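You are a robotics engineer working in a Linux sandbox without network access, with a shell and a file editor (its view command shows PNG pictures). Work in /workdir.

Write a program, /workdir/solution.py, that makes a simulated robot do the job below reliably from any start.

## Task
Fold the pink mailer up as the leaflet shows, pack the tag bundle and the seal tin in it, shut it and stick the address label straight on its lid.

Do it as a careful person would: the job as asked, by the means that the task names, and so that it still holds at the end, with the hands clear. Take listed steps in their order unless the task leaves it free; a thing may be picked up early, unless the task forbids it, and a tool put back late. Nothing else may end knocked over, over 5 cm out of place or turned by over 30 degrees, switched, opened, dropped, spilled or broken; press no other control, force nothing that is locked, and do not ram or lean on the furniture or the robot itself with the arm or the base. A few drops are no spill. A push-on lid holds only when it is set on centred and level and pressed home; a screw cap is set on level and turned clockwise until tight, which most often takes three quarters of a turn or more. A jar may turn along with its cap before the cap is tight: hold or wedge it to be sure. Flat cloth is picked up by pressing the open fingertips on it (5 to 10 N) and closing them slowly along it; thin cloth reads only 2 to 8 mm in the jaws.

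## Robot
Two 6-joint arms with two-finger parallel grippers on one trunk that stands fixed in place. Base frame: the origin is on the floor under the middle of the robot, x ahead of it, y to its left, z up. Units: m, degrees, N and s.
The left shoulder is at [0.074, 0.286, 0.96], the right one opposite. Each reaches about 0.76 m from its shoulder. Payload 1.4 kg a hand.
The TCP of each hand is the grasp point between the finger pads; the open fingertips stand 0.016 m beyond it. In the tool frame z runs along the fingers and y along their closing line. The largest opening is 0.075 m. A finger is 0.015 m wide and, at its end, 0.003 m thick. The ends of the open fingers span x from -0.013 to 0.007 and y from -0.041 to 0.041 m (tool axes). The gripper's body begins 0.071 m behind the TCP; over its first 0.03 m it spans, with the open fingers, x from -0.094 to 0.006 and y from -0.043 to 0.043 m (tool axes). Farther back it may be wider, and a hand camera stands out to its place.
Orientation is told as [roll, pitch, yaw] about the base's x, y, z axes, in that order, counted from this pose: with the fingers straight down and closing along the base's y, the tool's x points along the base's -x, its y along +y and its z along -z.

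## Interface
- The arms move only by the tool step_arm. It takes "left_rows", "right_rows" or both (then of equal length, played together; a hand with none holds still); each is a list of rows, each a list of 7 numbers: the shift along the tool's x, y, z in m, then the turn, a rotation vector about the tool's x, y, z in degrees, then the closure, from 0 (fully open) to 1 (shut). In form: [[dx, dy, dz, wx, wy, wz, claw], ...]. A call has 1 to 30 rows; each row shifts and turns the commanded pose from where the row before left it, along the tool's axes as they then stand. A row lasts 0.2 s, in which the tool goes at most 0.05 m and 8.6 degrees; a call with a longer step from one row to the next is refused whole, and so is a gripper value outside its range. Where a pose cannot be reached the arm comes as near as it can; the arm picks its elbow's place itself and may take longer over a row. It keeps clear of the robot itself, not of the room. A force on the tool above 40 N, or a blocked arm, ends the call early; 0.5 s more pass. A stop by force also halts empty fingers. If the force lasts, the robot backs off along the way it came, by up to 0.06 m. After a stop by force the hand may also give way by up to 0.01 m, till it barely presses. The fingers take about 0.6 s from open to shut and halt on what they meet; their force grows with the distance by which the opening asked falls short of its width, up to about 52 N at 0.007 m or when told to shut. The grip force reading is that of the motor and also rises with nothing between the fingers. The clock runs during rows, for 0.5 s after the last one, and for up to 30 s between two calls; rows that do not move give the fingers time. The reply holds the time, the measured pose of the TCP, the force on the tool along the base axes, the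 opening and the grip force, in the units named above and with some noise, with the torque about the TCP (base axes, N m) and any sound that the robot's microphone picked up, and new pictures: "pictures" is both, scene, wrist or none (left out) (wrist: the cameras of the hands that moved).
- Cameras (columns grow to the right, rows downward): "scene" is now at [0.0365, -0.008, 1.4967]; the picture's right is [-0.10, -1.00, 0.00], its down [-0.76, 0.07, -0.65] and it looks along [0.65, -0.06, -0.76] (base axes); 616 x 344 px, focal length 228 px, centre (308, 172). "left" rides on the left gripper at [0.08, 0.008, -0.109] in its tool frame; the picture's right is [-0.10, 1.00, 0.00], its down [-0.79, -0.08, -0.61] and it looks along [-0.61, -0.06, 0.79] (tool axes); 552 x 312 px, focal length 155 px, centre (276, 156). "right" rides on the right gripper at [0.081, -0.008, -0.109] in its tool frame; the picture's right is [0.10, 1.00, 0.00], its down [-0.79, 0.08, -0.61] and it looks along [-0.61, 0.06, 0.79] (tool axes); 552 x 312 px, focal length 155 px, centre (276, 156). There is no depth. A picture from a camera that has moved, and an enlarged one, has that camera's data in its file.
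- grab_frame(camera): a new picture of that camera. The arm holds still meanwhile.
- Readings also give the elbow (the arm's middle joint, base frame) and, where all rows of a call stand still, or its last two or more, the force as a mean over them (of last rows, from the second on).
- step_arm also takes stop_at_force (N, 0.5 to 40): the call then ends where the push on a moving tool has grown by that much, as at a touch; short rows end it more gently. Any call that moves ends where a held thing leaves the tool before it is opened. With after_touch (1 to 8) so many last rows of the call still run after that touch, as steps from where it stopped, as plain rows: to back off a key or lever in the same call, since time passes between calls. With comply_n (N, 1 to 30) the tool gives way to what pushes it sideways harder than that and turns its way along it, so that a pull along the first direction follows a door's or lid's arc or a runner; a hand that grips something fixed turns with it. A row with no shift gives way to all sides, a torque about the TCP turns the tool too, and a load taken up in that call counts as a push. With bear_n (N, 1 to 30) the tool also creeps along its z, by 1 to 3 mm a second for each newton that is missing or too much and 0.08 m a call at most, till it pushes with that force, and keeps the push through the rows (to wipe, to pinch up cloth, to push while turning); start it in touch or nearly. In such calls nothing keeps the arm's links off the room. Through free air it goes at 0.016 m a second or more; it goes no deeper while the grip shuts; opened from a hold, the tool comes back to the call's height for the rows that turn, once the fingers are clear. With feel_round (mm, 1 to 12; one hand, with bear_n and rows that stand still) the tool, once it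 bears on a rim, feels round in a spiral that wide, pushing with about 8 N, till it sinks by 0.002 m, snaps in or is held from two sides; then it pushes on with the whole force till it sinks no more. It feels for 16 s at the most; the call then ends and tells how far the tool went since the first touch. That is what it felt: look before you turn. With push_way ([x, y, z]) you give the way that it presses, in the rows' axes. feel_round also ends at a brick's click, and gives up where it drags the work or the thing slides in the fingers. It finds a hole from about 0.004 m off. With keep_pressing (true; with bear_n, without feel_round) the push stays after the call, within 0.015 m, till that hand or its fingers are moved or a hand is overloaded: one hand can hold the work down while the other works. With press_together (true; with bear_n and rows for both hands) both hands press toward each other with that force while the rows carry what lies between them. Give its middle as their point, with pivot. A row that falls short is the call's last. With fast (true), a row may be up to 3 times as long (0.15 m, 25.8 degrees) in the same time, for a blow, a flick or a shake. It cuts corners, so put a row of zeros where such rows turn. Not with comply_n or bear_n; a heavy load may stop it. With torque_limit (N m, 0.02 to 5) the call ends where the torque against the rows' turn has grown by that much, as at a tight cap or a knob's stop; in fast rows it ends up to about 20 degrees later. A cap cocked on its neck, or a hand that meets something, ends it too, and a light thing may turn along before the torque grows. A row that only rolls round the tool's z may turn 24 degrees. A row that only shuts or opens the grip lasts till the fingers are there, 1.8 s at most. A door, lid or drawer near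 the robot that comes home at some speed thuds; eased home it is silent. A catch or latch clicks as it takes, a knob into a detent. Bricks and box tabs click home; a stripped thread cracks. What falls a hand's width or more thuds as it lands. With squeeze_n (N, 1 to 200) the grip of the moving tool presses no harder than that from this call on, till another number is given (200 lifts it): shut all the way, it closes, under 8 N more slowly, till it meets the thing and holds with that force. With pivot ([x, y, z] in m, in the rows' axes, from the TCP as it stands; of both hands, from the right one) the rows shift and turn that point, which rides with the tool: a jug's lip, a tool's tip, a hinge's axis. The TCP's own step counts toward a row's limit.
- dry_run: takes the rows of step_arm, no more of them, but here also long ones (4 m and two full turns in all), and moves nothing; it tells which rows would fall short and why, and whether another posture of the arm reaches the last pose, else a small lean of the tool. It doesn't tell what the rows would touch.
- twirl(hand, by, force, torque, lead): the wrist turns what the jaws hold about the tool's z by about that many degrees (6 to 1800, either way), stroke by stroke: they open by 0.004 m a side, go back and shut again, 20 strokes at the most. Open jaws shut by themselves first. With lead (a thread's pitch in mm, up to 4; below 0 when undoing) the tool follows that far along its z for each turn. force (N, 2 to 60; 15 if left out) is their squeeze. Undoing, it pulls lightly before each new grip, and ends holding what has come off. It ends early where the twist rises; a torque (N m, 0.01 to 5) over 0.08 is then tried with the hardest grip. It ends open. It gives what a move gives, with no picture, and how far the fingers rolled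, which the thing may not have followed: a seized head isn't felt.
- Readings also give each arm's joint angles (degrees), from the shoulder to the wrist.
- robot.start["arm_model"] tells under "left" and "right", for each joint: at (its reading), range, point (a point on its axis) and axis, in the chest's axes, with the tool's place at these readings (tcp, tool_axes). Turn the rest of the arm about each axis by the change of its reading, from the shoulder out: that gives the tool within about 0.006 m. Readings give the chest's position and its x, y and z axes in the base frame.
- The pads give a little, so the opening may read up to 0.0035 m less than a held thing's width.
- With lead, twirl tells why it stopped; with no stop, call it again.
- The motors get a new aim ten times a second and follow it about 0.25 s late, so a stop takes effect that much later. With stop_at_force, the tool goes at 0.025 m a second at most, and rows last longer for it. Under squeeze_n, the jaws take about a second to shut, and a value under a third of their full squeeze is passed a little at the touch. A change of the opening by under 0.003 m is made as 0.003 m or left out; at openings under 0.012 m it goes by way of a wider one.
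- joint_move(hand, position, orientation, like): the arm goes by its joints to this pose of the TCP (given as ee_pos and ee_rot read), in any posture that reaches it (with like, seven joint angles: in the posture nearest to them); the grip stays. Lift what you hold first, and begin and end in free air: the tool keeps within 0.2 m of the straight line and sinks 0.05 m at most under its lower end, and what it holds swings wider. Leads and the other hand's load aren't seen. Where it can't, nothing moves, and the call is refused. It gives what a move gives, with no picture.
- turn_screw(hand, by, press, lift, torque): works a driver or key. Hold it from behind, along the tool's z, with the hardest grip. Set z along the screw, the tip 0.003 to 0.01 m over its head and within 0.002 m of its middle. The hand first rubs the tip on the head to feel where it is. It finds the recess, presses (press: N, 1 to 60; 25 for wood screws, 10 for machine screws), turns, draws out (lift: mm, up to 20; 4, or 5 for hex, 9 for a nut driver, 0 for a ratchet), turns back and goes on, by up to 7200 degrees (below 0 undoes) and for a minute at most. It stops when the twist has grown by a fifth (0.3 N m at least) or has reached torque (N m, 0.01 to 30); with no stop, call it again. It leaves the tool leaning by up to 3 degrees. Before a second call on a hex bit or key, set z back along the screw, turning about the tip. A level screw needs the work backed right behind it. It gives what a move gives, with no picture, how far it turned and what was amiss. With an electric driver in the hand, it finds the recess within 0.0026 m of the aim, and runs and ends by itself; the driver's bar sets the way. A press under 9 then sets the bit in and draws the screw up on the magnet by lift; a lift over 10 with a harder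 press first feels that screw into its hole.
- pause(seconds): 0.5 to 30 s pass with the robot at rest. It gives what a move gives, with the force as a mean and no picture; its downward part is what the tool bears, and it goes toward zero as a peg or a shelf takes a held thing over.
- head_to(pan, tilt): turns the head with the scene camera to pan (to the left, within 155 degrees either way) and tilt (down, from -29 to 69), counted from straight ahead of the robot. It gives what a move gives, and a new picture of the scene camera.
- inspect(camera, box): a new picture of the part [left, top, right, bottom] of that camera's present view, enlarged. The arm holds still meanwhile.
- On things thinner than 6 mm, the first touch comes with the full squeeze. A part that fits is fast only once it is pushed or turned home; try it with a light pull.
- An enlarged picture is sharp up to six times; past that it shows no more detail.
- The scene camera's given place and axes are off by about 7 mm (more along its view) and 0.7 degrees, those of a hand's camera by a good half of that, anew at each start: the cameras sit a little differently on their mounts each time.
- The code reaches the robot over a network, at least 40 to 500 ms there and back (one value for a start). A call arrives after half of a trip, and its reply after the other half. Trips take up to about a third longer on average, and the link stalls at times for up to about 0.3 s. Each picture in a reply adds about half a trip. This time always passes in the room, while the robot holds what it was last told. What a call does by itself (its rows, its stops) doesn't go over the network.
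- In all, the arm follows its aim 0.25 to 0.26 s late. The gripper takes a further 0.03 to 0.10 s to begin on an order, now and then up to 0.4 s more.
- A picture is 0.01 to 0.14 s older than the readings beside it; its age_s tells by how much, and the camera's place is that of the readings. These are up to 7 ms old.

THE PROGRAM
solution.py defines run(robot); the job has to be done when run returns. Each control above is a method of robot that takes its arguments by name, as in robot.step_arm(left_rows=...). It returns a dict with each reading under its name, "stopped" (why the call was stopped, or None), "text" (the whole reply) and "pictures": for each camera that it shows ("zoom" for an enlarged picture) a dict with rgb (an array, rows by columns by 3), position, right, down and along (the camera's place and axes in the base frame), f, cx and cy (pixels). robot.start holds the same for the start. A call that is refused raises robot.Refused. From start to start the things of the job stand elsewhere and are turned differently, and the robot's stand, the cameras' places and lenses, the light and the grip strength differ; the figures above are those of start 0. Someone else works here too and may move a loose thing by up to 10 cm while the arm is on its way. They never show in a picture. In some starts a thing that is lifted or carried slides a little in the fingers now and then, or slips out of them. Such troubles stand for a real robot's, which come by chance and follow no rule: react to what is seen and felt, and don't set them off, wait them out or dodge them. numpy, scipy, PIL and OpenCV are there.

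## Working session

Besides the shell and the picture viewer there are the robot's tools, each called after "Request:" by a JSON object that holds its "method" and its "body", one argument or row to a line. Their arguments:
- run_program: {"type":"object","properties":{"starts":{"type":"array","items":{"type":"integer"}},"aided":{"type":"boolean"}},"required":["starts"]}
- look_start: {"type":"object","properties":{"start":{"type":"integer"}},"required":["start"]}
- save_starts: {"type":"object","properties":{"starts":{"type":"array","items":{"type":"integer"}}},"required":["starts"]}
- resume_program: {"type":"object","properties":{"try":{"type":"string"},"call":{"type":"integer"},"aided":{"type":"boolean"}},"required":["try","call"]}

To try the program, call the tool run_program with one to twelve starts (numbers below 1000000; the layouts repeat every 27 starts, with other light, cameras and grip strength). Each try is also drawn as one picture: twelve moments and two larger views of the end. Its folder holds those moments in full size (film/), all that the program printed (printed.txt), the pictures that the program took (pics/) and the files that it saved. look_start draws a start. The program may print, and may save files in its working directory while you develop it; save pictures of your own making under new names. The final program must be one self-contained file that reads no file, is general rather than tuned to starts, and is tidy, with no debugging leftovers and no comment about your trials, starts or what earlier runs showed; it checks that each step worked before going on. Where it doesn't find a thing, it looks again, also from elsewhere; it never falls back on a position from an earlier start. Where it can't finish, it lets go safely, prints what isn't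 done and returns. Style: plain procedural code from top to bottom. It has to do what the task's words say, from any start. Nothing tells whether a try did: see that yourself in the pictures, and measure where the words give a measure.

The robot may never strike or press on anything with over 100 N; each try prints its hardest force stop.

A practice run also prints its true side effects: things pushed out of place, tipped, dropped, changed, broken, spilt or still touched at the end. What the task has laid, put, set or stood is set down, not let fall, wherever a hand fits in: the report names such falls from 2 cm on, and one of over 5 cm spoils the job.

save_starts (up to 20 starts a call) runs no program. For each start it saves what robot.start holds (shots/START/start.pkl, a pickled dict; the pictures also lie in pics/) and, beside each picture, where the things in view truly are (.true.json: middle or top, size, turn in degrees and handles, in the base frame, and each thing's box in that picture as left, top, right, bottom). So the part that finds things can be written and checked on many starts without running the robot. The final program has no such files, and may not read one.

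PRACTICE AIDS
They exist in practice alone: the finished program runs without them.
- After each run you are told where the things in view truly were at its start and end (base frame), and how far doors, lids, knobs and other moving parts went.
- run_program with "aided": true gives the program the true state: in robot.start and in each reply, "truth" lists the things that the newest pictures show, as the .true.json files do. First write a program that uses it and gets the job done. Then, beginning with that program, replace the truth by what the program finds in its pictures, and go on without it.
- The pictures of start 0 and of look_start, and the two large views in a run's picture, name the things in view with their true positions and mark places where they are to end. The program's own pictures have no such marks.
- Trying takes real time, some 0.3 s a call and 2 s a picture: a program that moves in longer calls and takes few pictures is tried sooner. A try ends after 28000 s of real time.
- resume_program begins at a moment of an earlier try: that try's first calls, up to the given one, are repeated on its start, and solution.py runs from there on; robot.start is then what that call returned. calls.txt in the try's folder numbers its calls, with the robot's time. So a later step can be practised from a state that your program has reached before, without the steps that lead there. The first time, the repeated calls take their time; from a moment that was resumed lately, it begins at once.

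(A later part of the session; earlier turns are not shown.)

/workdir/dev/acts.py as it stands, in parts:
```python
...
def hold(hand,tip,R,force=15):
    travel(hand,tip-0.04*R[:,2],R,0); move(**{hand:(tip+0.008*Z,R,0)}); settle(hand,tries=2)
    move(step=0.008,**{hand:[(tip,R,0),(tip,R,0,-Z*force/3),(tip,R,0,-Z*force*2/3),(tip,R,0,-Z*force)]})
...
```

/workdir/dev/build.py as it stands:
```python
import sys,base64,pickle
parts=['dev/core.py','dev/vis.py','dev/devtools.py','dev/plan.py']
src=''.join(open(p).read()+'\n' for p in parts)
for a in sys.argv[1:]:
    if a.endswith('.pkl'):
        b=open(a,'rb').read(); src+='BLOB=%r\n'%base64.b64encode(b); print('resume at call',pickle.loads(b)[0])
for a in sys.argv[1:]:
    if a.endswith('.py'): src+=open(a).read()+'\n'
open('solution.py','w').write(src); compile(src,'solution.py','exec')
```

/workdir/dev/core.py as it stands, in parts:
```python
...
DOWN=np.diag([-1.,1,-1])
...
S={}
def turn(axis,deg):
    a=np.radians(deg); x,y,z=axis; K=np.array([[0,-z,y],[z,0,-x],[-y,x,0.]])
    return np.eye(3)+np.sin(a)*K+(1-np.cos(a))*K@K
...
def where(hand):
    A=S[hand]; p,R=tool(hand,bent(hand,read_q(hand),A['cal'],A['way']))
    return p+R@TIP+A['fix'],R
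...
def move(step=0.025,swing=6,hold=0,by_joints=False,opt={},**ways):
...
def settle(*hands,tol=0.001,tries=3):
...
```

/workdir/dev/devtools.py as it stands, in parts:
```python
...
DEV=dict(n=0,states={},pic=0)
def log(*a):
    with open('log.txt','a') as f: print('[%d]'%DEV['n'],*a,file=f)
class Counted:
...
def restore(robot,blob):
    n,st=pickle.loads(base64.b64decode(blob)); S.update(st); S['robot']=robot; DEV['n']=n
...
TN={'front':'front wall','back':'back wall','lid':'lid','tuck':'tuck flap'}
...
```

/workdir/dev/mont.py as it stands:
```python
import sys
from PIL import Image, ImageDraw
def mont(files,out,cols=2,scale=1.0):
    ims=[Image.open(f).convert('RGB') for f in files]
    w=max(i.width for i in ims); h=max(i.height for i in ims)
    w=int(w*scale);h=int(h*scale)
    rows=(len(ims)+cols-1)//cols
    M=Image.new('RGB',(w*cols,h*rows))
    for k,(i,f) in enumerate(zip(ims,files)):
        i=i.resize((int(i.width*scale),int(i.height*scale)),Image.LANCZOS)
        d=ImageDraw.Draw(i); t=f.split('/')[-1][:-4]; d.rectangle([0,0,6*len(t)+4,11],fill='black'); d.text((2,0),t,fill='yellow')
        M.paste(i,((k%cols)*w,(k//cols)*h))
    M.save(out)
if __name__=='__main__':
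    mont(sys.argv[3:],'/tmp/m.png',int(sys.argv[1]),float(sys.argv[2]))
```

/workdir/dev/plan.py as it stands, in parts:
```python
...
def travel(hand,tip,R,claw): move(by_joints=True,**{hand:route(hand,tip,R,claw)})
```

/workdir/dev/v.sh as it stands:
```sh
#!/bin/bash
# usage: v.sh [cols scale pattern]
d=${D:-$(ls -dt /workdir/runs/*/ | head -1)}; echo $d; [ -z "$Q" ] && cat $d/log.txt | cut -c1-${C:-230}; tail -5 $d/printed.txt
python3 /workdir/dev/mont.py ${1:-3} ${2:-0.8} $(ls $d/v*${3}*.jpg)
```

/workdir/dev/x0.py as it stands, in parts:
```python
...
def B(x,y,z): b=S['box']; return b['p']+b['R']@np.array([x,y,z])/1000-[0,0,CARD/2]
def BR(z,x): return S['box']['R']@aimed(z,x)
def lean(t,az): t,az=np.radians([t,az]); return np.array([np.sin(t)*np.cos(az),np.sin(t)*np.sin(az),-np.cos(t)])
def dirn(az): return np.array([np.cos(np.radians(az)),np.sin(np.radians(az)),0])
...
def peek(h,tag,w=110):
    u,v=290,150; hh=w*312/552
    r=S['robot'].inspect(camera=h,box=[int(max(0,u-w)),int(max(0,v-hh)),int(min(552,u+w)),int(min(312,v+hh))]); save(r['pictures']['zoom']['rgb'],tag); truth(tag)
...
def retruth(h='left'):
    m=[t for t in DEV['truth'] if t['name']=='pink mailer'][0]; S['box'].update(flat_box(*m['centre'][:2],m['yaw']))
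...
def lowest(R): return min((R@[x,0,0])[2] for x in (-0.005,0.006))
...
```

```bash
cd /workdir; cat dev/plan.py dev/acts.py dev/e18.py
```

```text
from scipy.spatial.distance import cdist
OTHER={'left':'right','right':'left'}
FINGER=np.array([(x,3+0.3*d,-d) for d in (0,15,35,60,85) for x in (6,0.5-0.49*d,-5-0.98*d)])/1000
BODY=np.array([(x,y,-d) for x in (6,-27,-60,-94) for y in (-43,0,43) for d in (87,117)])/1000
BALLS=np.array([(-44,0,-130,33),(-44,0,-160,36),(85,0,-133,25),(50,0,-150,16),(15,0,-155,18)])/1000
TRUNK=np.array([(0.03,y,z,0.1) for y in np.arange(-0.35,0.4,0.07) for z in (0.85,0.95)]+[(0,0,z,0.09) for z in (1.1,1.25,1.4)])
def thick(points,r=0.): return np.c_[points,np.full(len(points),r)]
def arm_balls(hand,tip,R):
    q=joints(hand,tip-R@TIP,R)[0]; elbow,wrist,centre,_=chain(hand,q); motor=centre+turn(Z,q[0])@turn(Y,q[1:4].sum())@Z*0.045
    return np.r_[np.c_[tip+BALLS[:,:3]@R.T,BALLS[:,3]],thick(np.r_[[centre,motor],np.linspace(wrist,elbow,6)],0.04)]
def shape(hand,tip,R,claw):
    finger=FINGER+[0,0.0375*(1-claw),0]
    return np.r_[thick(tip+np.r_[finger,finger*[1,-1,1],BODY]@R.T),arm_balls(hand,tip,R)]
def gap(hand,tip,R,claw,things,fingers=True):
    x,y,z=((things[:,:3]-tip)@R*1000).T; y=np.abs(y); w=y-37.5*(1-claw)
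    near=np.max([x-6,-94-x,y-43,z+87,-117-z],0)
    if fingers: near=np.minimum(near,np.max([x-6,(0.98*z-5-x)/1.4,-w,(w-3+0.3*z)/1.04,z,-z-87],0))
    balls=arm_balls(hand,tip,R)
    near=np.minimum(near/1000,(cdist(things[:,:3],balls[:,:3])-balls[:,3]).min(1))
    return (near-things[:,3]).min()
def headroom(hand,tip,R,claw):
    s=shape(hand,tip,R,claw); high=np.linalg.norm(s[:,:3]-tip,axis=1)>0.065
    return min((s[high,2]-s[high,3]).min()-TABLE,(cdist(s[:-5,:3],TRUNK[:,:3])-s[:-5,3:]-TRUNK[:,3]).min())
def panel_points(P):
    poly=P['poly']; rim=[np.linspace(a,b,int(np.linalg.norm(b-a)/0.009)+1,endpoint=False) for a,b in zip(poly,np.roll(poly,-1,0))]
    grid=[(x,y,0) for x in np.arange(poly[:,0].min()+0.008,poly[:,0].max(),0.016) for y in np.arange(poly[:,1].min()+0.008,poly[:,1].max(),0.016) if cv2.pointPolygonTest(poly[:,:2].astype('f4'),(x,y),False)>0]
    return np.concatenate(rim+[np.reshape(grid,(-1,3))])
POINTS={n:panel_points(P) for n,P in PANELS.items()}
def card(box,names=NAMES):
    F=frames(box)
    return thick(np.concatenate([POINTS[n]@F[n][0].T+F[n][1] for n in names]),CARD/2)
def branch(name): return [name]+[m for n,P in PANELS.items() if P['parent']==name for m in branch(n)]
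def raised(points): return points[points[:,2]>TABLE+0.004]
def around(hand):
    o=OTHER[hand]
    return np.r_[shape(o,*S[o]['goal'],S[o]['claw'])+[0,0,0,0.008],S['room']]
def leanings(tilts,rolls=16):
    return np.array([rv(t*turn(Z,a)[:,0])@turn(Z,r)@DOWN for t in tilts for a in np.arange(0,360,22.5 if t else 360) for r in np.arange(rolls)*360/rolls])
def short(value,want): return max(0,1-value/want)**2*10
def best(options,extra):
    top=(np.inf,None)
    for cost,option in sorted(options,key=lambda o:o[0]):
        if cost>=top[0]: break
        cost+=extra(option,top[0]-cost)
        if cost<top[0]: top=(cost,option)
    return top
def tip_pose(hand,q):
    p,R=tool(hand,q); return p+R@TIP,R
def route(hand,tip,R,claw):
    things=np.r_[card(S['box']),around(hand)]; q0=joints(hand,S[hand]['goal'][0]-S[hand]['goal'][1]@TIP,S[hand]['goal'][1])[0]; q1=joints(hand,tip-R@TIP,R)[0]
    def room(q):
        pose=tip_pose(hand,q); return min(gap(hand,*pose,claw,things),headroom(hand,*pose,claw),pose[0][2]-TABLE)
    need=min(0.025,room(q0),room(q1)); rng=np.random.default_rng(0)
    def free(a,b,need):
        steps=np.linspace(a,b,int(np.abs((b-a)*[1,1,1,0.5,0.4,0.25]).max()/2.5)+3)[1:-1]
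        return all(room(q)>need for q in steps[rng.permutation(len(steps))])
    if free(q0,q1,need-0.004): return [(tip,R,claw)]
    for k in range(400):
        vias=[np.clip(q0+f*(q1-q0)+rng.normal([0,-8,-8,10,0,0],[12,10,12,15,12,10])*(0.6+k/200),LOW+3,HIGH-3) for f in ([0.5],[0.1,0.9])[k%2]]
        way=[q0,*vias,q1]
        if all(room(v)>need and reachable(hand,*tip_pose(hand,v))>2 for v in vias) and all(free(a,b,need-0.004-k*2e-5) for a,b in zip(way,way[1:])): return [(*tip_pose(hand,v),claw) for v in vias]+[(tip,R,claw)]
    raise RuntimeError('no free way for the %s hand'%hand)
def travel(hand,tip,R,claw): move(by_joints=True,**{hand:route(hand,tip,R,claw)})
def sweep(hand,poses): return np.concatenate([shape(hand,*p[:3]) for p in poses])+[0,0,0,0.008]
def strain(hand,poses,want=12): return short(min(reachable(hand,p[0],p[1]) for p in poses),want)
def crowding(hand,poses,things,want=0.025,limit=np.inf):
    cost=0
    for k,p in enumerate(poses):
        cost=max(cost,short(min(gap(hand,*p[:3],things[k] if isinstance(things,list) else things),headroom(hand,*p[:3])+0.01),want))
        if cost>limit: break
    return cost
def plan_hold(hand,spots,inside,things,near,want=0.02):
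    box=S['box']; options=[]
    for spot in spots:
        for az in np.arange(0,360,22.5):
            across=turn(Z,az)[:2,1]*37.5
            if not (inside(*(spot+across)) and inside(*(spot-across))): continue
            for t in (0,15,-15,30,-30,42,-42):
                R=box['R']@turn(Z,az)@turn(Y,t)@DOWN; tip=box['p']+box['R']@[*np.divide(spot,1000),CARD/2]-Z*lowest(R)
                options.append((strain(hand,[(tip,R),(tip-0.04*R[:,2],R)])+abs(t)/40+np.linalg.norm(np.subtract(spot,near))/80,(tip,R)))
    return best(options,lambda o,limit:crowding(hand,[(*o,0)],things,want))
def hold(hand,tip,R,force=15):
    travel(hand,tip-0.04*R[:,2],R,0); move(**{hand:(tip+0.008*Z,R,0)}); settle(hand,tries=2)
    move(step=0.008,**{hand:[(tip,R,0),(tip,R,0,-Z*force/3),(tip,R,0,-Z*force*2/3),(tip,R,0,-Z*force)]})
def back_off(hand,far=0.04,claw=None):
    tip,R=S[hand]['goal']; move(**{hand:[(tip,R,claw),(tip-far*R[:,2],R,claw)]})
def park(*hands):
    for hand in hands or HANDS:
        tip=np.array([0.30,0.46*SIDE[hand],0.98])
        if np.linalg.norm(S[hand]['goal'][0]-tip)>0.001: travel(hand,tip,turn(Z,20*SIDE[hand])@turn(Y,-15)@DOWN,1)
def tipped(box,back,front):
    Q=box['R']@turn(X,-back)
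    return dict(box,R=Q,p=box['p']+(box['R']-Q)@[0,0.056,0],back=back,front=front)
SCOOP=[(0,4,-7,4,0,0,0),(0,4,0.7,4,0,0,0),(0,4,0.7,4,0,0,2),(0,4,0.7,4,0,0,4),(0,4,0.7,2,0,1.5,4),(0,4,0.7,0,0,3,4),(0,4,0.7,0,0,3,2),(0,4,0.7,0,0,3,0),
    (0.17,11,0,0,0,3,-0.3),(0.4,36,0,0,0,3,-0.4),(0.67,75,2,0,0,2,-0.5),(0.67,79,22,0,0,0,-0.5),(0.85,84,22,0,0.5,0,-0.5),(1,90,22,0,1,0,-0.7)]
def scoop_way(name,edge,az,side,flip,lifted,folds):
    way=[]; states=[]
    for state,(_,rel,depth,out,claw,squeeze,down) in [(lifted(s[0]),s) for s in SCOOP]+[(f,SCOOP[-1][:5]+(0,0)) for f in folds]:
        Q,o=frames(state)[name]; F=Q@turn(Z,az); plane=F@turn(X,rel); R=plane@turn(Y,side)@turn(Z,flip)@DOWN
        tip=Q@[*np.divide(edge,1000),0]+o-F[:,1]*out/1000+plane@[0,0.0375*(1-claw),-depth/1000-lowest(plane.T@R)]
        way.append((tip,R,claw,F[:,1]*squeeze-Z*down)); states.append(state)
    return way,states
def plan_scoop(hand,name,edges,az,lifted,folds):
    options=[]
    for k,edge in enumerate(edges):
        for side in (0,8,-8,16,-16,24,-24):
            for flip in (0,180):
                way,states=scoop_way(name,edge,az,side,flip,lifted,folds); options.append((strain(hand,way)+(side/14)**2+k/10,(way,states,edge,side,flip)))
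    return best(options,lambda o,limit:crowding(hand,o[0],S['room'],0.025,limit))
def front_plan(hand,top=68):
    box=S['box']
    c,(way,states,edge,*par)=plan_scoop(hand,'front',[(x,-113.3) for x in (30,-30,50,-50)],0,lambda u:tipped(box,30*u,10*u),[tipped(box,*a) for a in ((50,5),(top,0),(45,25),(20,55),(0,85))])
    things=np.r_[sweep(hand,way),raised(card(states[15])),S['room']]
    c2,o=plan_hold(OTHER[hand],[np.array((x,y)) for x in (-60,-40,-20,0,20,40,60) for y in (84,)],lambda x,y:abs(x)<120 and 70<y<100,things,(edge[0],85),0.02)
    log('front',hand,round(c,2),edge,par,'hold',round(c2,2),rel(*o))
    assert c+c2<18
    return way,o
def rel(p,R): return ((p-S['box']['p'])@S['box']['R']*1000).round(),'lean',(-R[:,2]@S['box']['R']).round(2),'x',(R[:,0]@S['box']['R']).round(2)
def on_floor(x,y): return abs(x)<195 and abs(y)<48
def scoop(hand,way,dbg=False):
    tip,R=way[0][:2]; travel(hand,tip+0.03*Z,R,0); move(**{hand:way[0]}); settle(hand,tries=2)
    move(step=0.004,hold=1,**{hand:way[1:4]}); move(step=0.004,hold=1,**{hand:way[4:7]})
    for k in range(7,14):
        move(step=0.006,swing=4,**{hand:way[k]})
        if dbg and k in dbg: show(hand,k); peek(hand,'s%d'%k,130)
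def lying(name): return name=='base' or abs(S['box'].get(name,0))<6 and lying(PANELS[name]['parent'])
def cplx(P): return P[...,0]+1j*P[...,1]
def space(z): return sample(S['free'],np.stack([(z.imag+0.7)/0.005,z.real/0.005],-1))
def shoves():
    flat=[n for n in NAMES if lying(n)]; k,P,_,O=SAMPLES; P,O=cplx(P),cplx(O); solid=cplx(np.concatenate([POINTS[n] for n in flat]))
    edge=np.isin(k,[NAMES.index(n) for n in flat])&(np.abs((P+0.016*O)[:,None]-solid).min(1)>0.0148); P,O=P[edge][1::3],O[edge][1::3]
    centre=solid.mean(); radius=np.abs(solid-centre).mean()
    P,O,slant,length=[a.ravel() for a in np.broadcast_arrays(P[:,None,None],O[:,None,None],np.radians([-16,0,16])[:,None],np.array([0.012,0.025,0.045,0.07,0.1]))]
    force=-O*np.exp(1j*slant); spin=(np.conj(P-centre)*force).imag/radius**2+1e-6; pole=centre+1j*force/spin
    return P,O,pole,np.sign(spin)*length/np.abs(P-pole)
def misplaced(z,yaw,goal,rim):
    tight=np.maximum(0,0.03-space(z[...,None]+np.exp(1j*yaw)[...,None]*rim)).max(-1)
    return np.hypot(np.abs(z-goal[0])/0.015,((yaw-goal[1]+np.pi)%(2*np.pi)-np.pi)/0.08)+tight*400,tight
def nudge(x,y,yaw):
    box=S['box']; z=cplx(box['p']); a=np.radians(rvec(box['R'])[2]); e=np.exp(1j*a); goal=(x+1j*y,np.radians(yaw)); P,O,pole,angle=shoves(); rim=np.unique(P)[::2]
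    shift=pole*(1-np.exp(1j*angle)); now,tight=misplaced(z,a,goal,rim); z1,a1=z+e*shift,a+angle; after,tight1=misplaced(z1,a1,goal,rim)
    first=np.argsort(after+1000*np.maximum(0,tight1-max(tight,0.012)))[:150]; z2,a2=z1[first,None]+np.exp(1j*a1[first,None])*shift,a1[first,None]+angle
    second=np.argsort(misplaced(z2,a2,goal,rim[:1])[0],1)[:,:40]; later=misplaced(np.take_along_axis(z2,second,1),np.take_along_axis(a2,second,1),goal,rim)[0].min(1)
    score=np.minimum(after[first],0.75*later+0.25*after[first]+0.3); options=[]; Rs=leanings((0,22,42),6); things=np.r_[raised(card(box)),S['room']]
    for i,cost in zip(first,score):
        if cost>now-0.8: continue
        line=z+e*np.r_[P[i]+0.014*O[i],pole[i]+(P[i]+0.004*O[i]-pole[i])*np.exp(1j*angle[i]*np.linspace(0,1,5))]; line=np.c_[line.real,line.imag,np.full(6,TABLE)]
        if space(cplx(line)).min()<0.012 or (line@S['edge'][:3]).min()<S['edge'][3]: continue
        for hand in HANDS:
            margin=np.min([reachable(hand,p,Rs) for p in (line[0],line[0]+0.05*Z,line[-1])],0)
            options+=[(cost+short(m,15)/3+1-R[2,2]**2,(hand,i,[(p-Z*(TIPS@R[2]).min(),R,1) for p in line])) for m,R in zip(margin,Rs) if m>3]
    cost,option=best(options,lambda o,limit:crowding(o[0],o[2][:1],things,0.02)+crowding(o[0],o[2][-1:],S['room'],0.02))
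    if cost>now-0.5: log('placed %.1f'%now); return False
    hand,i,way=option; tip,R,_=way[0]; log('nudge',hand,'now %.1f -> %.1f'%(now,cost),np.round(P[i]*1000),'expect',np.round(z1[i]*1000),np.degrees(a1[i]).round())
    park(OTHER[hand]); travel(hand,tip+0.04*Z,R,1); move(**{hand:(tip+0.006*Z,R,1)}); settle(hand,tries=1)
    move(step=0.012,hold=1,**{hand:[(tip,R,1,-2*Z),(tip,R,1,-3*Z)]+[(*p,2*unit(p[0]-p0[0])-3*Z) for p0,p in zip(way,way[1:])]})
    tip=way[-1][0]-0.006*unit(way[-1][0]-way[-2][0]); box.update(flat_box(z1[i].real,z1[i].imag,np.degrees(a1[i])))
    move(**{hand:[(tip,R,1,-Z),(tip+0.04*Z,R,1)]}); return True
def place(x,y,yaw):
    for k in range(10):
        if not nudge(x,y,yaw): break
        park(); look('nudged',130)
WEDGE=np.array([(1,0,0,6),(-1,0,0.98,5),(0,1,0.3,3),(0,-1,0.3,3),(0,0,1,0),(0,0,-1,87)])/[1,1,1,1000]
TIPS=np.array([(x,y,0) for x in (-5,6) for y in (-3,3)])/1000
SPRING=43
def standoff(at,R,n,points):
    rate=WEDGE[:,:3]@R.T@n+1e-9; s=(WEDGE[:,3]-(points[:,:3]-at)@R@WEDGE[:,:3].T)/rate
    leave=np.where(rate>0,s,np.inf).min(1); hit=leave>np.where(rate<0,s,-np.inf).max(1); own=(TIPS@R.T@n).max()
    return own+CARD/2,max(0,leave[hit].max(initial=own)-own)
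def plan_push(hand,name,spots,top,tilts=(0,15,30,45,60)):
    box=S['box']; a0=box.get(name,0); sign=np.sign(top-a0); moving=branch(name); P=PANELS[name]
    angles=np.linspace(a0,top,max(3,int(abs(top-a0)/20)+2)); rest=top-sign*min(SPRING,abs(top-a0)); options=[]; Rs=leanings(tilts,12)
    for k,(panel,*xy) in enumerate(spots):
        at=np.array([*xy,0])/1000; lever=np.linalg.norm(np.cross(P['axis'],at-P['at'])); stations=[]
        give=0 if panel==name else np.linalg.norm(np.cross(P['axis'],at-PANELS[panel]['at']))/lever
        for a in [*angles,rest]:
            state=dict(box,**{name:a})
            if give: state[panel]=box.get(panel,0)+give*np.clip(a-(rest if len(stations)==len(angles) else a0),-SPRING,SPRING)
            Q,o=frames(state)[panel]; stations.append((Q@at+o,sign*Q[:,2],card(state,moving),np.r_[raised(card(state,[n for n in NAMES if n not in moving])),S['room']]))
        margin=np.min([reachable(hand,p-far*Rs[:,:,2],Rs) for p,*_ in (stations[0],stations[len(angles)//2],*stations[-2:]) for far in (0,0.04)],0)
        options+=[(short(m,12)+k/10+(1-R[:,2]@unit([0.3,-0.4*SIDE[hand],-1]))*2,(R,stations,lever)) for m,R in zip(margin,Rs) if m>1]
    def laid(R,stations):
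        for p,n,own,_ in stations:
            near,more=standoff(p,R,n,own); yield p-n*(near+more),n,more
    def extra(option,limit):
        R,stations,_=option; cost=0
        for k,((tip,n,more),(_,_,own,things)) in enumerate(zip(laid(R,stations),stations)):
            cost=max(cost,short(tip[2]-TABLE,0.012)+more*(300 if k==len(angles)-1 else 40)+crowding(hand,[(tip,R,1)],things,0.014)+short(gap(hand,tip,R,1,own,False),0.02))
            if cost>limit: break
        return cost
    cost,option=best(options,extra)
    if not option: return cost,None
    R,stations,lever=option; line=list(laid(R,stations)); moment=CREASE*np.ptp(P['poly']@P['axis'])
    way=[(tip,R,1,n*moment/lever*min(1,abs(a-a0)/SPRING)) for (tip,n,_),a in zip(line,angles)]
    def clear(tip,n,_): return [(tip-n*0.012,R,1),(tip-n*0.012-0.045*R[:,2],R,1)]
    back=[w for w,a in zip(way[-2::-1],angles[-2::-1]) if sign*(a-rest)>8]
    return cost,dict(enter=clear(*line[0])[::-1],way=way,leave=[w[:3] for w in back]+[(line[-1][0],R,1)]+clear(*line[-1]),swept=np.concatenate([raised(s[2]) for s in stations]),at=stations[0][0],lever=lever,more=[round(1000*l[2]) for l in line])
CREASE=0.8
def fold(hand,name,spots,top,go=True):
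    c,plan=plan_push(hand,name,spots,top); box=S['box']
    things=np.r_[sweep(hand,plan['enter']+plan['way']+plan['leave']),plan['swept'],raised(card(box)),S['room']]
    c2,o=plan_hold(OTHER[hand],[np.array((x,y)) for x in range(-160,161,20) for y in (-25,0,25)],on_floor,things,((plan['at']-box['p'])@box['R'])[:2]*[1000,0])
    log('fold',name,top,hand,round(c,2),'lever %.0f'%(1000*plan['lever']),plan['more'],rel(*plan['way'][0][:2]),'hold',round(c2,2),rel(*o))
    if not go: return c+c2
    assert c+c2<18
    hold(OTHER[hand],*o); travel(hand,*plan['enter'][0]); move(**{hand:plan['enter'][1]}); settle(hand,tries=1)
    move(step=0.012,hold=1,**{hand:plan['way']}); show(hand,'top'); peek(hand,'top_'+name,140)
    move(step=0.012,**{hand:plan['leave']}); back_off(OTHER[hand])
def trial(h,name,edge,az,L,t0,N,P,zs,fast=False):
    box=S['box']; F=box['R']@turn(Z,az); E=B(*edge,0)
    def W(z,t,inw=0,P=0,N=0):
        plane=F@turn(X,t); R=plane@turn(Z,FLIP)@DOWN; sh=L-np.sqrt(max(0,L*L-z*z))
        return (E+Z*z/1000+F[:,1]*(inw+min(sh,0.3*L))/1000+plane[:,1]*0.0375,R,0,F[:,1]*P-Z*N)
    travel(h,*W(30,t0,-5)[:3]); move(**{h:W(8,t0,-5)}); settle(h,tries=2)
    move(step=0.004,hold=1,**{h:[W(0,t0,-5),W(0,t0,-5,0,2),W(0,t0,-5,0,4)]}); e0=(where(h)[0]-W(0,t0)[0])@F*1000
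    move(step=0.004,hold=1,**{h:[W(0,t0,-2,P/2,4),W(0,t0,0,P,4),W(0,t0,0,P,(4+N)/2),W(0,t0,0,P,N)]}); e=(where(h)[0]-W(0,t0)[0])@F*1000
    move(step=1,swing=30,hold=1,**{h:[W(z,t0,0,P) for z in zs]+[W(zs[-1]+10,t0,0,0)]})
    move(**{h:[W(zs[-1]+15,t0,-25)]})
    S['robot'].inspect(camera=h,box=[150,80,430,238]); T={t['name'].replace('pink mailer ',''):t for t in DEV['truth']}
    ang={k:round(T[n]['now'],1) for k,n in TN.items() if n in T and abs(T[n]['now'])>0.25}
    log('RES',name,'t0',t0,'N',N,'P',P,zs,'| %.1f z %.1f in %.1f z %.1f'%(e0[1],e0[2],e[1],e[2]),ang)
    if ang: move(step=0.012,**{h:[W(70,6,15),W(0,6,15,0,5),W(30,6,15)]})
    peek(h,'p',270); retruth()
def run(robot):
    global FLIP
    robot=Counted(robot); restore(robot,BLOB); FLIP=0
    R=BR(lean(25,20),dirn(-160)); hold('left',B(-40,15,1.5)-Z*lowest(R),R); move(left=(None,None,0,-15*Z-2*S['box']['R'][:,1]))
    for t0,N,P in ((4,2,3.5),(4,3,5),(2,1.5,3)):
        for zs in ([8,16,24,32],[15,30],[35],[35,55]):
            trial('right','front',(40,-113.3),0,57,t0,N,P,zs)
```

```bash
cd /workdir; python3 - <<'E'
s=open('dev/e18.py').read()
s=s.replace("R=BR(lean(25,20),dirn(-160)); hold('left',B(-40,15,1.5)-Z*lowest(R),R);","R=BR([0.19,-0.46,-0.87],[0.33,-0.8,0.5]); hold('left',B(-20,20,1.5)-Z*lowest(R),R);")
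open('dev/e18.py','w').write(s)
E
python3 dev/build.py dev/x0.py dev/acts.py dev/e18.py runs/027_start0/mark_a.pkl; cat dev/e12.py; ls start0/pics
```

```text
resume at call 25
TARGET={'front':((-45,-113.3),(0,-1,0),57,'front'),'ear':((-135.3,-78),(-1,0,0),52,'fearL'),'side':((-205.3,0),(-1,0,0),119,'innerL'),'wing':((-127.4,182),(-1,0,0),49,'wingL')}
def flick(name,t,side,F,N,speed):
    h='left'; edge,out,L,key=TARGET[name]; out=BV(*out); along=np.cross(Z,out)
    if name=='wing': side=25
    x=along*np.sign(along@BV(1,-1,0) if name=='front' else along@BV(0,-1,0)); s=np.radians(side)*(-1 if name=='front' else 1)
    R=turn(along,t)@aimed(-Z*np.cos(s)-x*np.sin(s),x); claw=0
    c=R[:,1]*0.0375*np.sign(R[:,1]@out)+Z*lowest(R)
    E=B(*edge,0)
    P=lambda d,z,F=0,N=0:(E-out*d/1000+Z*z/1000-c,R,claw,-out*F-Z*N)
    if reachable(h,*P(0,0)[:2])<0: return
    over(h,P(-4,0)[0],R,claw,0.05); move(left=P(-4,8)); settle(h,tries=2); move(left=[P(-4,0),P(-4,0,0,2),P(-4,0,0,4)],step=0.004,hold=1); e0=where(h)[0]+c-E
    move(left=[P(-2,0,F/2,4),P(0,0,F,4),P(0,0,F,(N+4)/2),P(0,0,F,N)],step=0.004,hold=1)
    e=where(h)[0]+c-E; d0=-e@out*1000
    move(left=[P(0,0,F,0),P(1,14,F,0)],step=speed/1000,hold=1); e1=where(h)[0]+c-E
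    S['robot'].inspect(camera='left',box=[200,100,380,200]); T={t['name'].replace('pink mailer ',''):t for t in DEV['truth']}
    ang={k:round(T[n]['now']) for k,n in TN.items() if n in T and abs(T[n]['now'])>0.5}; ok=sum(ang.values())>3
    log('OK  ' if ok else 'fail',name,'t',t,'s',side,'F',F,'N',N,'v',speed,'| %.1f z %.1f in %.1f z %.1f -> %.1f z %.1f'%(-e0@out*1000,e0[2]*1000,d0,e[2]*1000,-e1@out*1000,e1[2]*1000),ang)
    if 'pink mailer' in T: retruth()
    move(left=[P(-15,14),P(-15,30)])
    if ang: move(left=[P(15,30),P(15,0,0,4),P(15,20)],step=0.012)
def run(robot):
    robot=Counted(robot); restore(robot,BLOB); up('left'); g=np.random.default_rng(2)
    for name,n in (('side',10),('wing',10),('front',18)):
            for k in range(n):
                flick(name,int(g.choice([3,5,8])),int(g.choice([0,0,15])),float(g.choice([3,4.5,6])),int(g.choice([1,2,3])),int(g.choice([2,6])))
000_left.json
000_left.png
000_right.json
000_right.png
000_scene.json
000_scene.png
```

View /workdir/start0/pics/000_scene.png

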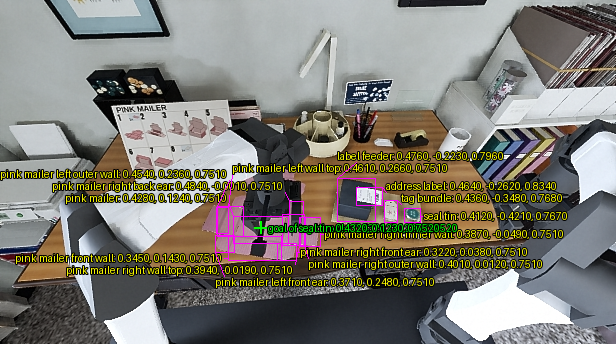

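Request:
{"method": "resume_program", "body": {
  "try": "runs/027_start0",
  "call": 25,
  "aided": true
}}

```text
start 0: the program ran to its end; ended at 227 s after 132 calls; force stops 0; side effects: swap box is still touched; picture: runs/029_start0/film.png
truly, at the start (base frame, m): pink mailer middle [0.428, 0.124, 0.751], turned -103.0 degrees; tag bundle middle [0.436, -0.348, 0.768], turned -18.0 degrees; pink mailer inside top [0.432, 0.123, 0.752], turned -103.0 degrees; seal tin middle [0.412, -0.421, 0.767], turned -18.0 degrees; address label middle [0.464, -0.262, 0.834], turned -18.0 degrees; pink mailer right front ear middle [0.322, 0.038, 0.751], turned to -0.0 degrees (shut 90.0, open 0.0); pink mailer front wall middle [0.345, 0.143, 0.751], turned to 0.0 degrees (shut 90.0, open 0.0); pink mailer right outer wall middle [0.401, 0.012, 0.751], turned to -0.0 degrees (shut 90.0, open 0.0); pink mailer right wall top middle [0.394, -0.019, 0.751], turned to 0.0 degrees (shut 90.0, open 0.0); pink mailer right inner wall middle [0.387, -0.049, 0.751], turned to 0.0 degrees (shut 90.0, open 0.0); pink mailer right back ear middle [0.484, -0.001, 0.751], turned to 0.0 degrees (shut 90.0, open 0.0); pink mailer left front ear middle [0.371, 0.248, 0.751], turned to -0.0 degrees (shut 90.0, open 0.0); pink mailer back wall middle [0.511, 0.104, 0.751], turned to -0.0 degrees (shut 90.0, open 0.0); pink mailer left outer wall middle [0.454, 0.236, 0.751], turned to -0.0 degrees (shut 90.0, open 0.0); pink mailer left wall top middle [0.461, 0.266, 0.751], turned to 0.0 degrees (shut 90.0, open 0.0); label feeder middle [0.476, -0.223, 0.796], turned -18.0 degrees
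truly, at the end (base frame, m): pink mailer middle [0.407, 0.105, 0.751], turned -49.0 degrees; tag bundle middle [0.436, -0.348, 0.768], turned -18.0 degrees; pink mailer inside top [0.41, 0.108, 0.752], turned -49.0 degrees; seal tin middle [0.412, -0.421, 0.767], turned -18.0 degrees; address label middle [0.464, -0.262, 0.834], turned -18.0 degrees; pink mailer back wall middle [0.471, 0.161, 0.751], turned to 0.0 degrees (shut 90.0, open 0.0); pink mailer front wall middle [0.343, 0.05, 0.751], turned to 0.0 degrees (shut 90.0, open 0.0); pink mailer right front ear middle [0.415, -0.031, 0.752], turned to 1.3 degrees (shut 90.0, open 0.0); pink mailer left outer wall middle [0.332, 0.192, 0.751], turned to 0.0 degrees (shut 90.0, open 0.0); pink mailer right outer wall middle [0.482, 0.018, 0.751], turned to 0.0 degrees (shut 90.0, open 0.0); pink mailer left back ear middle [0.399, 0.241, 0.751], turned to 0.0 degrees (shut 90.0, open 0.0); pink mailer right wall top middle [0.503, -0.006, 0.751], turned to -0.0 degrees (shut 90.0, open 0.0); pink mailer left wall top middle [0.311, 0.216, 0.751], turned to -0.0 degrees (shut 90.0, open 0.0); pink mailer left front ear middle [0.273, 0.132, 0.751], turned to 0.0 degrees (shut 90.0, open 0.0); pink mailer right back ear middle [0.541, 0.078, 0.751], turned to 0.0 degrees (shut 90.0, open 0.0); pink mailer lid middle [0.535, 0.216, 0.751], turned to -0.0 degrees (shut 90.0, open 0.0)
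truly, parts that move: pink mailer right front ear turns from 90 (shut) to 0 (open) degrees: -0 at the start, -0 to 1.3 on the way, 1.3 at the end; pink mailer front wall turns from 90 (shut) to 0 (open) degrees: 0 at the start, 0 to 2 on the way, 0 at the end; pink mailer right outer wall turns from 90 (shut) to 0 (open) degrees: -0 at the start, -0 to -0 on the way, 0 at the end; pink mailer right wall top turns from 90 (shut) to 0 (open) degrees: 0 at the start, 0 to 0 on the way, -0 at the end; pink mailer right inner wall turns from 90 (shut) to 0 (open) degrees: 0 at the start, 0 to 0 on the way, 0 at the end; pink mailer right back ear turns from 90 (shut) to 0 (open) degrees: 0 at the start, 0 to 0 on the way, 0 at the end; pink mailer left front ear turns from 90 (shut) to 0 (open) degrees: -0 at the start, -0 to -0 on the way, 0 at the end; pink mailer back wall turns from 90 (shut) to 0 (open) degrees: -0 at the start, -0 to -0 on the way, 0 at the end
```

```bash
cd /workdir; C=170 dev/v.sh 4 0.5
```

```text
/workdir/runs/029_start0/
[40] RES front t0 4 N 2 P 3.5 [8, 16, 24, 32] | -7.5 z -2.6 in 2.7 z 1.6 {'front': 0.3}
[42]    T p 405 103 751 -51 t0 | 
[51] RES front t0 4 N 2 P 3.5 [15, 30] | -6.7 z -2.7 in 2.1 z -0.6 {'front': 1.3}
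[53]    T p 405 103 751 -51 t0 | 
[62] RES front t0 4 N 2 P 3.5 [35] | -6.3 z -2.3 in 2.4 z -0.0 {}
[63]    T p 405 103 751 -51 t0 | 
[72] RES front t0 4 N 2 P 3.5 [35, 55] | -6.8 z -2.5 in 3.0 z 1.4 {'front': 1.3}
[74]    T p 405 103 751 -51 t0 | 
[83] RES front t0 4 N 3 P 5 [8, 16, 24, 32] | -6.2 z -2.6 in 3.4 z -1.1 {}
[84]    T p 405 103 751 -51 t0 | 
[93] RES front t0 4 N 3 P 5 [15, 30] | -7.1 z -2.5 in 5.0 z -0.6 {}
[94]    T p 406 104 751 -50 t0 | 
[102] RES front t0 4 N 3 P 5 [35] | -7.5 z -2.7 in 3.9 z 0.0 {}
[103]    T p 407 105 751 -50 t0 | 
[112] RES front t0 4 N 3 P 5 [35, 55] | -7.3 z -2.4 in 3.2 z -0.2 {}
[113]    T p 407 105 751 -49 t0 | 
[122] RES front t0 2 N 1.5 P 3 [8, 16, 24, 32] | -7.3 z -2.6 in 2.2 z 0.0 {'front': 0.3}
[124]    T p 407 105 751 -49 t0 | fearR 1
[133] RES front t0 2 N 1.5 P 3 [15, 30] | -9.1 z -2.5 in 1.9 z 0.9 {'front': 0.5, 'fearR': 1.1}
[135]    T p 407 105 751 -49 t0 | fearR 1
[144] RES front t0 2 N 1.5 P 3 [35] | -6.5 z -2.1 in 2.4 z 0.7 {'fearR': 1.3}
[146]    T p 407 105 751 -49 t0 | fearR 1
[155] RES front t0 2 N 1.5 P 3 [35, 55] | -6.9 z -2.7 in 2.5 z 1.6 {'front': 1.2, 'fearR': 1.3}
[157]    T p 407 105 751 -49 t0 | fearR 1
```

```bash
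cd /workdir; cat > dev/e19.py <<'E'
def angs(h):
    S['robot'].inspect(camera=h,box=[150,80,430,238]); T={t['name'].replace('pink mailer ',''):t for t in DEV['truth']}
    return {k:round(T[n]['now'],1) for k,n in TN.items() if n in T and abs(T[n]['now'])>0.15}
def trial(h,name,edge,az,L,t0,t1,P,N,rise):
    box=S['box']; F=box['R']@turn(Z,az); E=B(*edge,0)
    def W(z,t,inw=0,P=0,N=0):
        plane=F@turn(X,t); R=plane@turn(Z,FLIP)@DOWN
        return (E+Z*(z/1000+0.003*np.sin(np.radians(t)))+F[:,1]*inw/1000+plane[:,1]*0.0375,R,0,F[:,1]*P-Z*N)
    travel(h,*W(30,t0,-5)[:3]); move(**{h:W(8,t0,-5)}); settle(h,tries=2)
    move(step=0.004,hold=1,**{h:[W(0,t0,-5),W(0,t0,-5,0,2),W(0,t0,-5,0,4)]})
    move(step=0.004,hold=1,**{h:[W(0,t0,-2,1.5,4),W(0,t0,0,3.5,4),W(0,t0,0,3.5,3),W(0,t0,0,3.5,2),W(0,t0,0,3.5,0),W(rise,t0,0,3.5,0)]}); a0=angs(h)
    move(step=0.004,hold=1,**{h:[W(rise,t0,-7),W(0,t1,-6),W(0,t1,-6,0,N/2),W(0,t1,-6,0,N)]}); a1=angs(h)
    move(step=0.004,hold=3,**{h:[W(0,t1,-2,P/2,N),W(0,t1,0,P,N)]}); a2=angs(h)
    move(step=0.004,swing=2,hold=2,**{h:[W(0,t1+10,1,P,N)]}); a3=angs(h)
    move(step=0.004,swing=3,hold=2,**{h:[W(0,t1+25,6,P,N)]}); a4=angs(h)
    log('RES t0',t0,'t1',t1,'P',P,'N',N,'rise',rise,'|',a0,a1,a2,a3,a4); peek(h,'p',140)
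    move(step=0.008,**{h:[W(3,t1+25,-15),W(40,t0,-15)]})
    move(step=0.012,**{h:[W(70,6,15),W(0,6,15,0,5),W(30,6,15)]})
    peek(h,'q',270); retruth()
def run(robot):
    global FLIP
    robot=Counted(robot); restore(robot,BLOB); FLIP=0
    R=BR([0.19,-0.46,-0.87],[0.33,-0.8,0.5]); hold('left',B(-20,20,1.5)-Z*lowest(R),R); move(left=(None,None,0,-15*Z-2*S['box']['R'][:,1]))
    for t1,P,N,rise in ((6,3.5,4,6),(10,3.5,4,6),(15,3.5,4,6),(6,3.5,7,10),(10,5,7,10),(15,5,7,10),(10,2.5,4,4),(10,3.5,4,4)):
        trial('right','front',(40,-113.3),0,57,4,t1,P,N,rise)
E
python3 dev/build.py dev/x0.py dev/acts.py dev/e19.py runs/027_start0/mark_a.pkl
```

```text
resume at call 25
```

Request:
{"method": "resume_program", "body": {
  "try": "runs/027_start0",
  "call": 25,
  "aided": true
}}

```text
start 0: the program ran to its end; ended at 270 s after 158 calls; force stops 0; side effects: swap box is still touched; picture: runs/030_start0/film.png
truly, at the start (base frame, m): pink mailer middle [0.428, 0.124, 0.751], turned -103.0 degrees; tag bundle middle [0.436, -0.348, 0.768], turned -18.0 degrees; pink mailer inside top [0.432, 0.123, 0.752], turned -103.0 degrees; seal tin middle [0.412, -0.421, 0.767], turned -18.0 degrees; address label middle [0.464, -0.262, 0.834], turned -18.0 degrees; pink mailer right front ear middle [0.322, 0.038, 0.751], turned to -0.0 degrees (shut 90.0, open 0.0); pink mailer front wall middle [0.345, 0.143, 0.751], turned to 0.0 degrees (shut 90.0, open 0.0); pink mailer right outer wall middle [0.401, 0.012, 0.751], turned to -0.0 degrees (shut 90.0, open 0.0); pink mailer right wall top middle [0.394, -0.019, 0.751], turned to 0.0 degrees (shut 90.0, open 0.0); pink mailer right inner wall middle [0.387, -0.049, 0.751], turned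 to 0.0 degrees (shut 90.0, open 0.0); pink mailer right back ear middle [0.484, -0.001, 0.751], turned to 0.0 degrees (shut 90.0, open 0.0); pink mailer left front ear middle [0.371, 0.248, 0.751], turned to -0.0 degrees (shut 90.0, open 0.0); pink mailer back wall middle [0.511, 0.104, 0.751], turned to -0.0 degrees (shut 90.0, open 0.0); pink mailer left outer wall middle [0.454, 0.236, 0.751], turned to -0.0 degrees (shut 90.0, open 0.0); pink mailer left wall top middle [0.461, 0.266, 0.751], turned to 0.0 degrees (shut 90.0, open 0.0); label feeder middle [0.476, -0.223, 0.796], turned -18.0 degrees
truly, at the end (base frame, m): pink mailer middle [0.406, 0.103, 0.751], turned -50.0 degrees; tag bundle middle [0.436, -0.348, 0.768], turned -18.0 degrees; pink mailer inside top [0.409, 0.106, 0.752], turned -50.0 degrees; seal tin middle [0.412, -0.421, 0.767], turned -18.0 degrees; address label middle [0.464, -0.262, 0.834], turned -18.0 degrees; pink mailer front wall middle [0.341, 0.049, 0.751], turned to -0.0 degrees (shut 90.0, open 0.0); pink mailer back wall middle [0.471, 0.158, 0.751], turned to 0.0 degrees (shut 90.0, open 0.0); pink mailer right front ear middle [0.41, -0.033, 0.751], turned to 0.0 degrees (shut 90.0, open 0.0); pink mailer left outer wall middle [0.332, 0.192, 0.751], turned to 0.0 degrees (shut 90.0, open 0.0); pink mailer left back ear middle [0.401, 0.24, 0.751], turned to 0.0 degrees (shut 90.0, open 0.0); pink mailer right outer wall middle [0.479, 0.015, 0.751], turned to 0.0 degrees (shut 90.0, open 0.0); pink mailer left wall top middle [0.312, 0.216, 0.751], turned to -0.0 degrees (shut 90.0, open 0.0); pink mailer right wall top middle [0.499, -0.009, 0.751], turned to -0.0 degrees (shut 90.0, open 0.0); pink mailer left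 front ear middle [0.273, 0.133, 0.751], turned to 0.0 degrees (shut 90.0, open 0.0); pink mailer right back ear middle [0.539, 0.073, 0.751], turned to 0.0 degrees (shut 90.0, open 0.0); pink mailer lid middle [0.536, 0.211, 0.751], turned to -0.0 degrees (shut 90.0, open 0.0)
truly, parts that move: pink mailer right front ear turns from 90 (shut) to 0 (open) degrees: -0 at the start, -0 to -0 on the way, 0 at the end; pink mailer front wall turns from 90 (shut) to 0 (open) degrees: 0 at the start, 0 to 5.2 on the way, -0 at the end; pink mailer right outer wall turns from 90 (shut) to 0 (open) degrees: -0 at the start, -0 to -0 on the way, 0 at the end; pink mailer right wall top turns from 90 (shut) to 0 (open) degrees: 0 at the start, 0 to 0 on the way, -0 at the end; pink mailer right inner wall turns from 90 (shut) to 0 (open) degrees: 0 at the start, 0 to 0 on the way, 0 at the end; pink mailer right back ear turns from 90 (shut) to 0 (open) degrees: 0 at the start, 0 to 0 on the way, 0 at the end; pink mailer left front ear turns from 90 (shut) to 0 (open) degrees: -0 at the start, -0 to -0 on the way, 0 at the end; pink mailer back wall turns from 90 (shut) to 0 (open) degrees: -0 at the start, -0 to -0 on the way, 0 at the end
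```

```bash
cd /workdir; C=200 dev/v.sh 4 0.6 _p
```

```text
/workdir/runs/030_start0/
[46] RES t0 4 t1 6 P 3.5 N 4 rise 6 | {'front': 5.2} {'front': 0.7} {'front': 0.6} {'front': 1.1} {'front': 1.6}
[47]    T p 405 103 751 -51 t0 | front 2
[50]    T q 405 103 751 -51 t0 | 
[65] RES t0 4 t1 10 P 3.5 N 4 rise 6 | {'front': 0.7} {'front': 0.7} {'front': 0.7} {'front': 1.1} {'front': 1.6}
[66]    T p 405 103 751 -51 t0 | front 2
[69]    T q 405 103 751 -51 t0 | 
[84] RES t0 4 t1 15 P 3.5 N 4 rise 6 | {'front': 4.2} {'front': 0.7} {'front': 0.7} {'front': 0.7} {'front': 0.7}
[85]    T p 405 103 751 -51 t0 | front 1
[88]    T q 405 103 751 -51 t0 | 
[103] RES t0 4 t1 6 P 3.5 N 7 rise 10 | {'front': 4.3} {'front': 0.8} {'front': 0.8} {'front': 0.8} {'front': 0.8}
[104]    T p 405 103 751 -51 t0 | front 1
[107]    T q 405 103 751 -51 t0 | 
[122] RES t0 4 t1 10 P 5 N 7 rise 10 | {} {} {} {} {}
[123]    T p 405 103 751 -51 t0 | 
[126]    T q 405 103 751 -51 t0 | 
[141] RES t0 4 t1 15 P 5 N 7 rise 10 | {'front': 0.3} {'front': 0.3} {'front': 0.3} {'front': 0.3} {'front': 0.3}
[142]    T p 405 103 751 -51 t0 | 
[145]    T q 405 103 751 -51 t0 | 
[160] RES t0 4 t1 10 P 2.5 N 4 rise 4 | {'front': 1.6} {'front': 1.3} {'front': 1.3} {'front': 1.3} {'front': 1.3}
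[161]    T p 406 103 751 -50 t0 | front 1
[164]    T q 406 103 751 -50 t0 | 
[179] RES t0 4 t1 10 P 3.5 N 4 rise 4 | {'front': 1.2} {'front': 1.2} {'front': 1.2} {'front': 1.2} {'front': 1.2}
[180]    T p 406 103 751 -50 t0 | front 1
[183]    T q 406 103 751 -50 t0 | 
```

View /tmp/m.png

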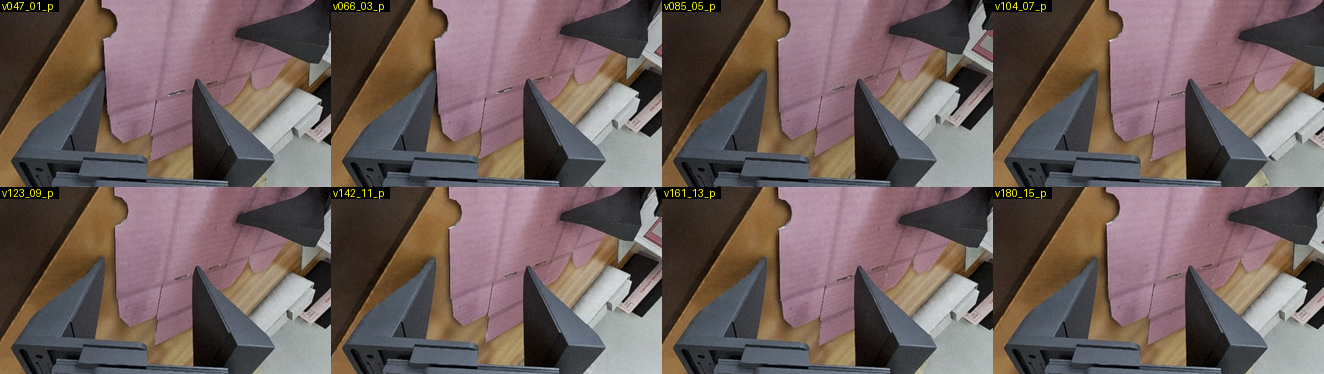

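```bash
cd /workdir; cat > dev/e19.py <<'E'
def angs(h):
    S['robot'].inspect(camera=h,box=[150,80,430,238]); T={t['name'].replace('pink mailer ',''):t for t in DEV['truth']}
    return ' '.join('%s %.1f'%(k,T[n]['now']) for k,n in TN.items() if n in T and abs(T[n]['now'])>0.15).replace('front ','')
def trial(h,name,edge,az,L,t0,t1,P,N,rise):
    box=S['box']; F=box['R']@turn(Z,az); E=B(*edge,0)
    def W(z,t,inw=0,P=0,N=0):
        plane=F@turn(X,t); R=plane@turn(Z,FLIP)@DOWN
        return (E+Z*(z/1000+0.003*np.sin(np.radians(t)))+F[:,1]*inw/1000+plane[:,1]*0.0375,R,0,F[:,1]*P-Z*N)
    def A(t):
        e=(where(h)[0]-W(0,t)[0])@F*1000; return '%s (%.1f %.1f) |'%(angs(h),e[1],e[2])
    travel(h,*W(30,t0,-5)[:3]); move(**{h:W(8,t0,-5)}); settle(h,tries=2)
    move(step=0.004,hold=1,**{h:[W(0,t0,-5),W(0,t0,-5,0,2),W(0,t0,-5,0,4)]})
    move(step=0.004,hold=1,**{h:[W(0,t0,-2,1.5,4),W(0,t0,0,3.5,4),W(0,t0,0,3.5,3),W(0,t0,0,3.5,2),W(0,t0,0,3.5,0),W(rise,t0,0,3.5,0)]}); a0=A(t0)
    move(step=0.004,hold=1,**{h:[W(rise,t0,-7),W(0,t1,-6),W(0,t1,-6,0,2),W(0,t1,-6,0,4)]}); a1=A(t1)
    move(step=0.004,hold=3,**{h:[W(0,t1,-2,P/2,N),W(0,t1,0,P,N),W(0,t1,1,P+1,N)]}); a2=A(t1); peek(h,'p',70)
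    move(step=0.004,swing=2,hold=2,**{h:[W(0,t1+10,4,P+1,N)]}); a3=A(t1+10); peek(h,'p',70)
    move(step=0.004,swing=3,hold=2,**{h:[W(0,t1+25,10,P+1,N)]}); a4=A(t1+25)
    log('RES t0',t0,'t1',t1,'P',P,'N',N,'rise',rise,'|',a0,a1,a2,a3,a4); peek(h,'p',70)
    move(step=0.008,**{h:[W(3,t1+25,-15),W(40,t0,-15)]})
    move(step=0.012,**{h:[W(70,6,15),W(0,6,15,0,5),W(30,6,15)]})
    peek(h,'q',270); retruth()
def run(robot):
    global FLIP
    robot=Counted(robot); restore(robot,BLOB); FLIP=0
    R=BR([0.19,-0.46,-0.87],[0.33,-0.8,0.5]); hold('left',B(-20,20,1.5)-Z*lowest(R),R); move(left=(None,None,0,-15*Z-2*S['box']['R'][:,1]))
    for t1,P,N,rise in ((6,3.5,2,6),(10,3.5,2,6),(15,3.5,2,6),(6,5,3,6),(10,5,3,6),(15,5,3,6),(10,7,4,6),(20,4,2,6)):
        trial('right','front',(40,-113.3),0,57,4,t1,P,N,rise)
E
python3 dev/build.py dev/x0.py dev/acts.py dev/e19.py runs/027_start0/mark_a.pkl
```

```text
resume at call 25
```

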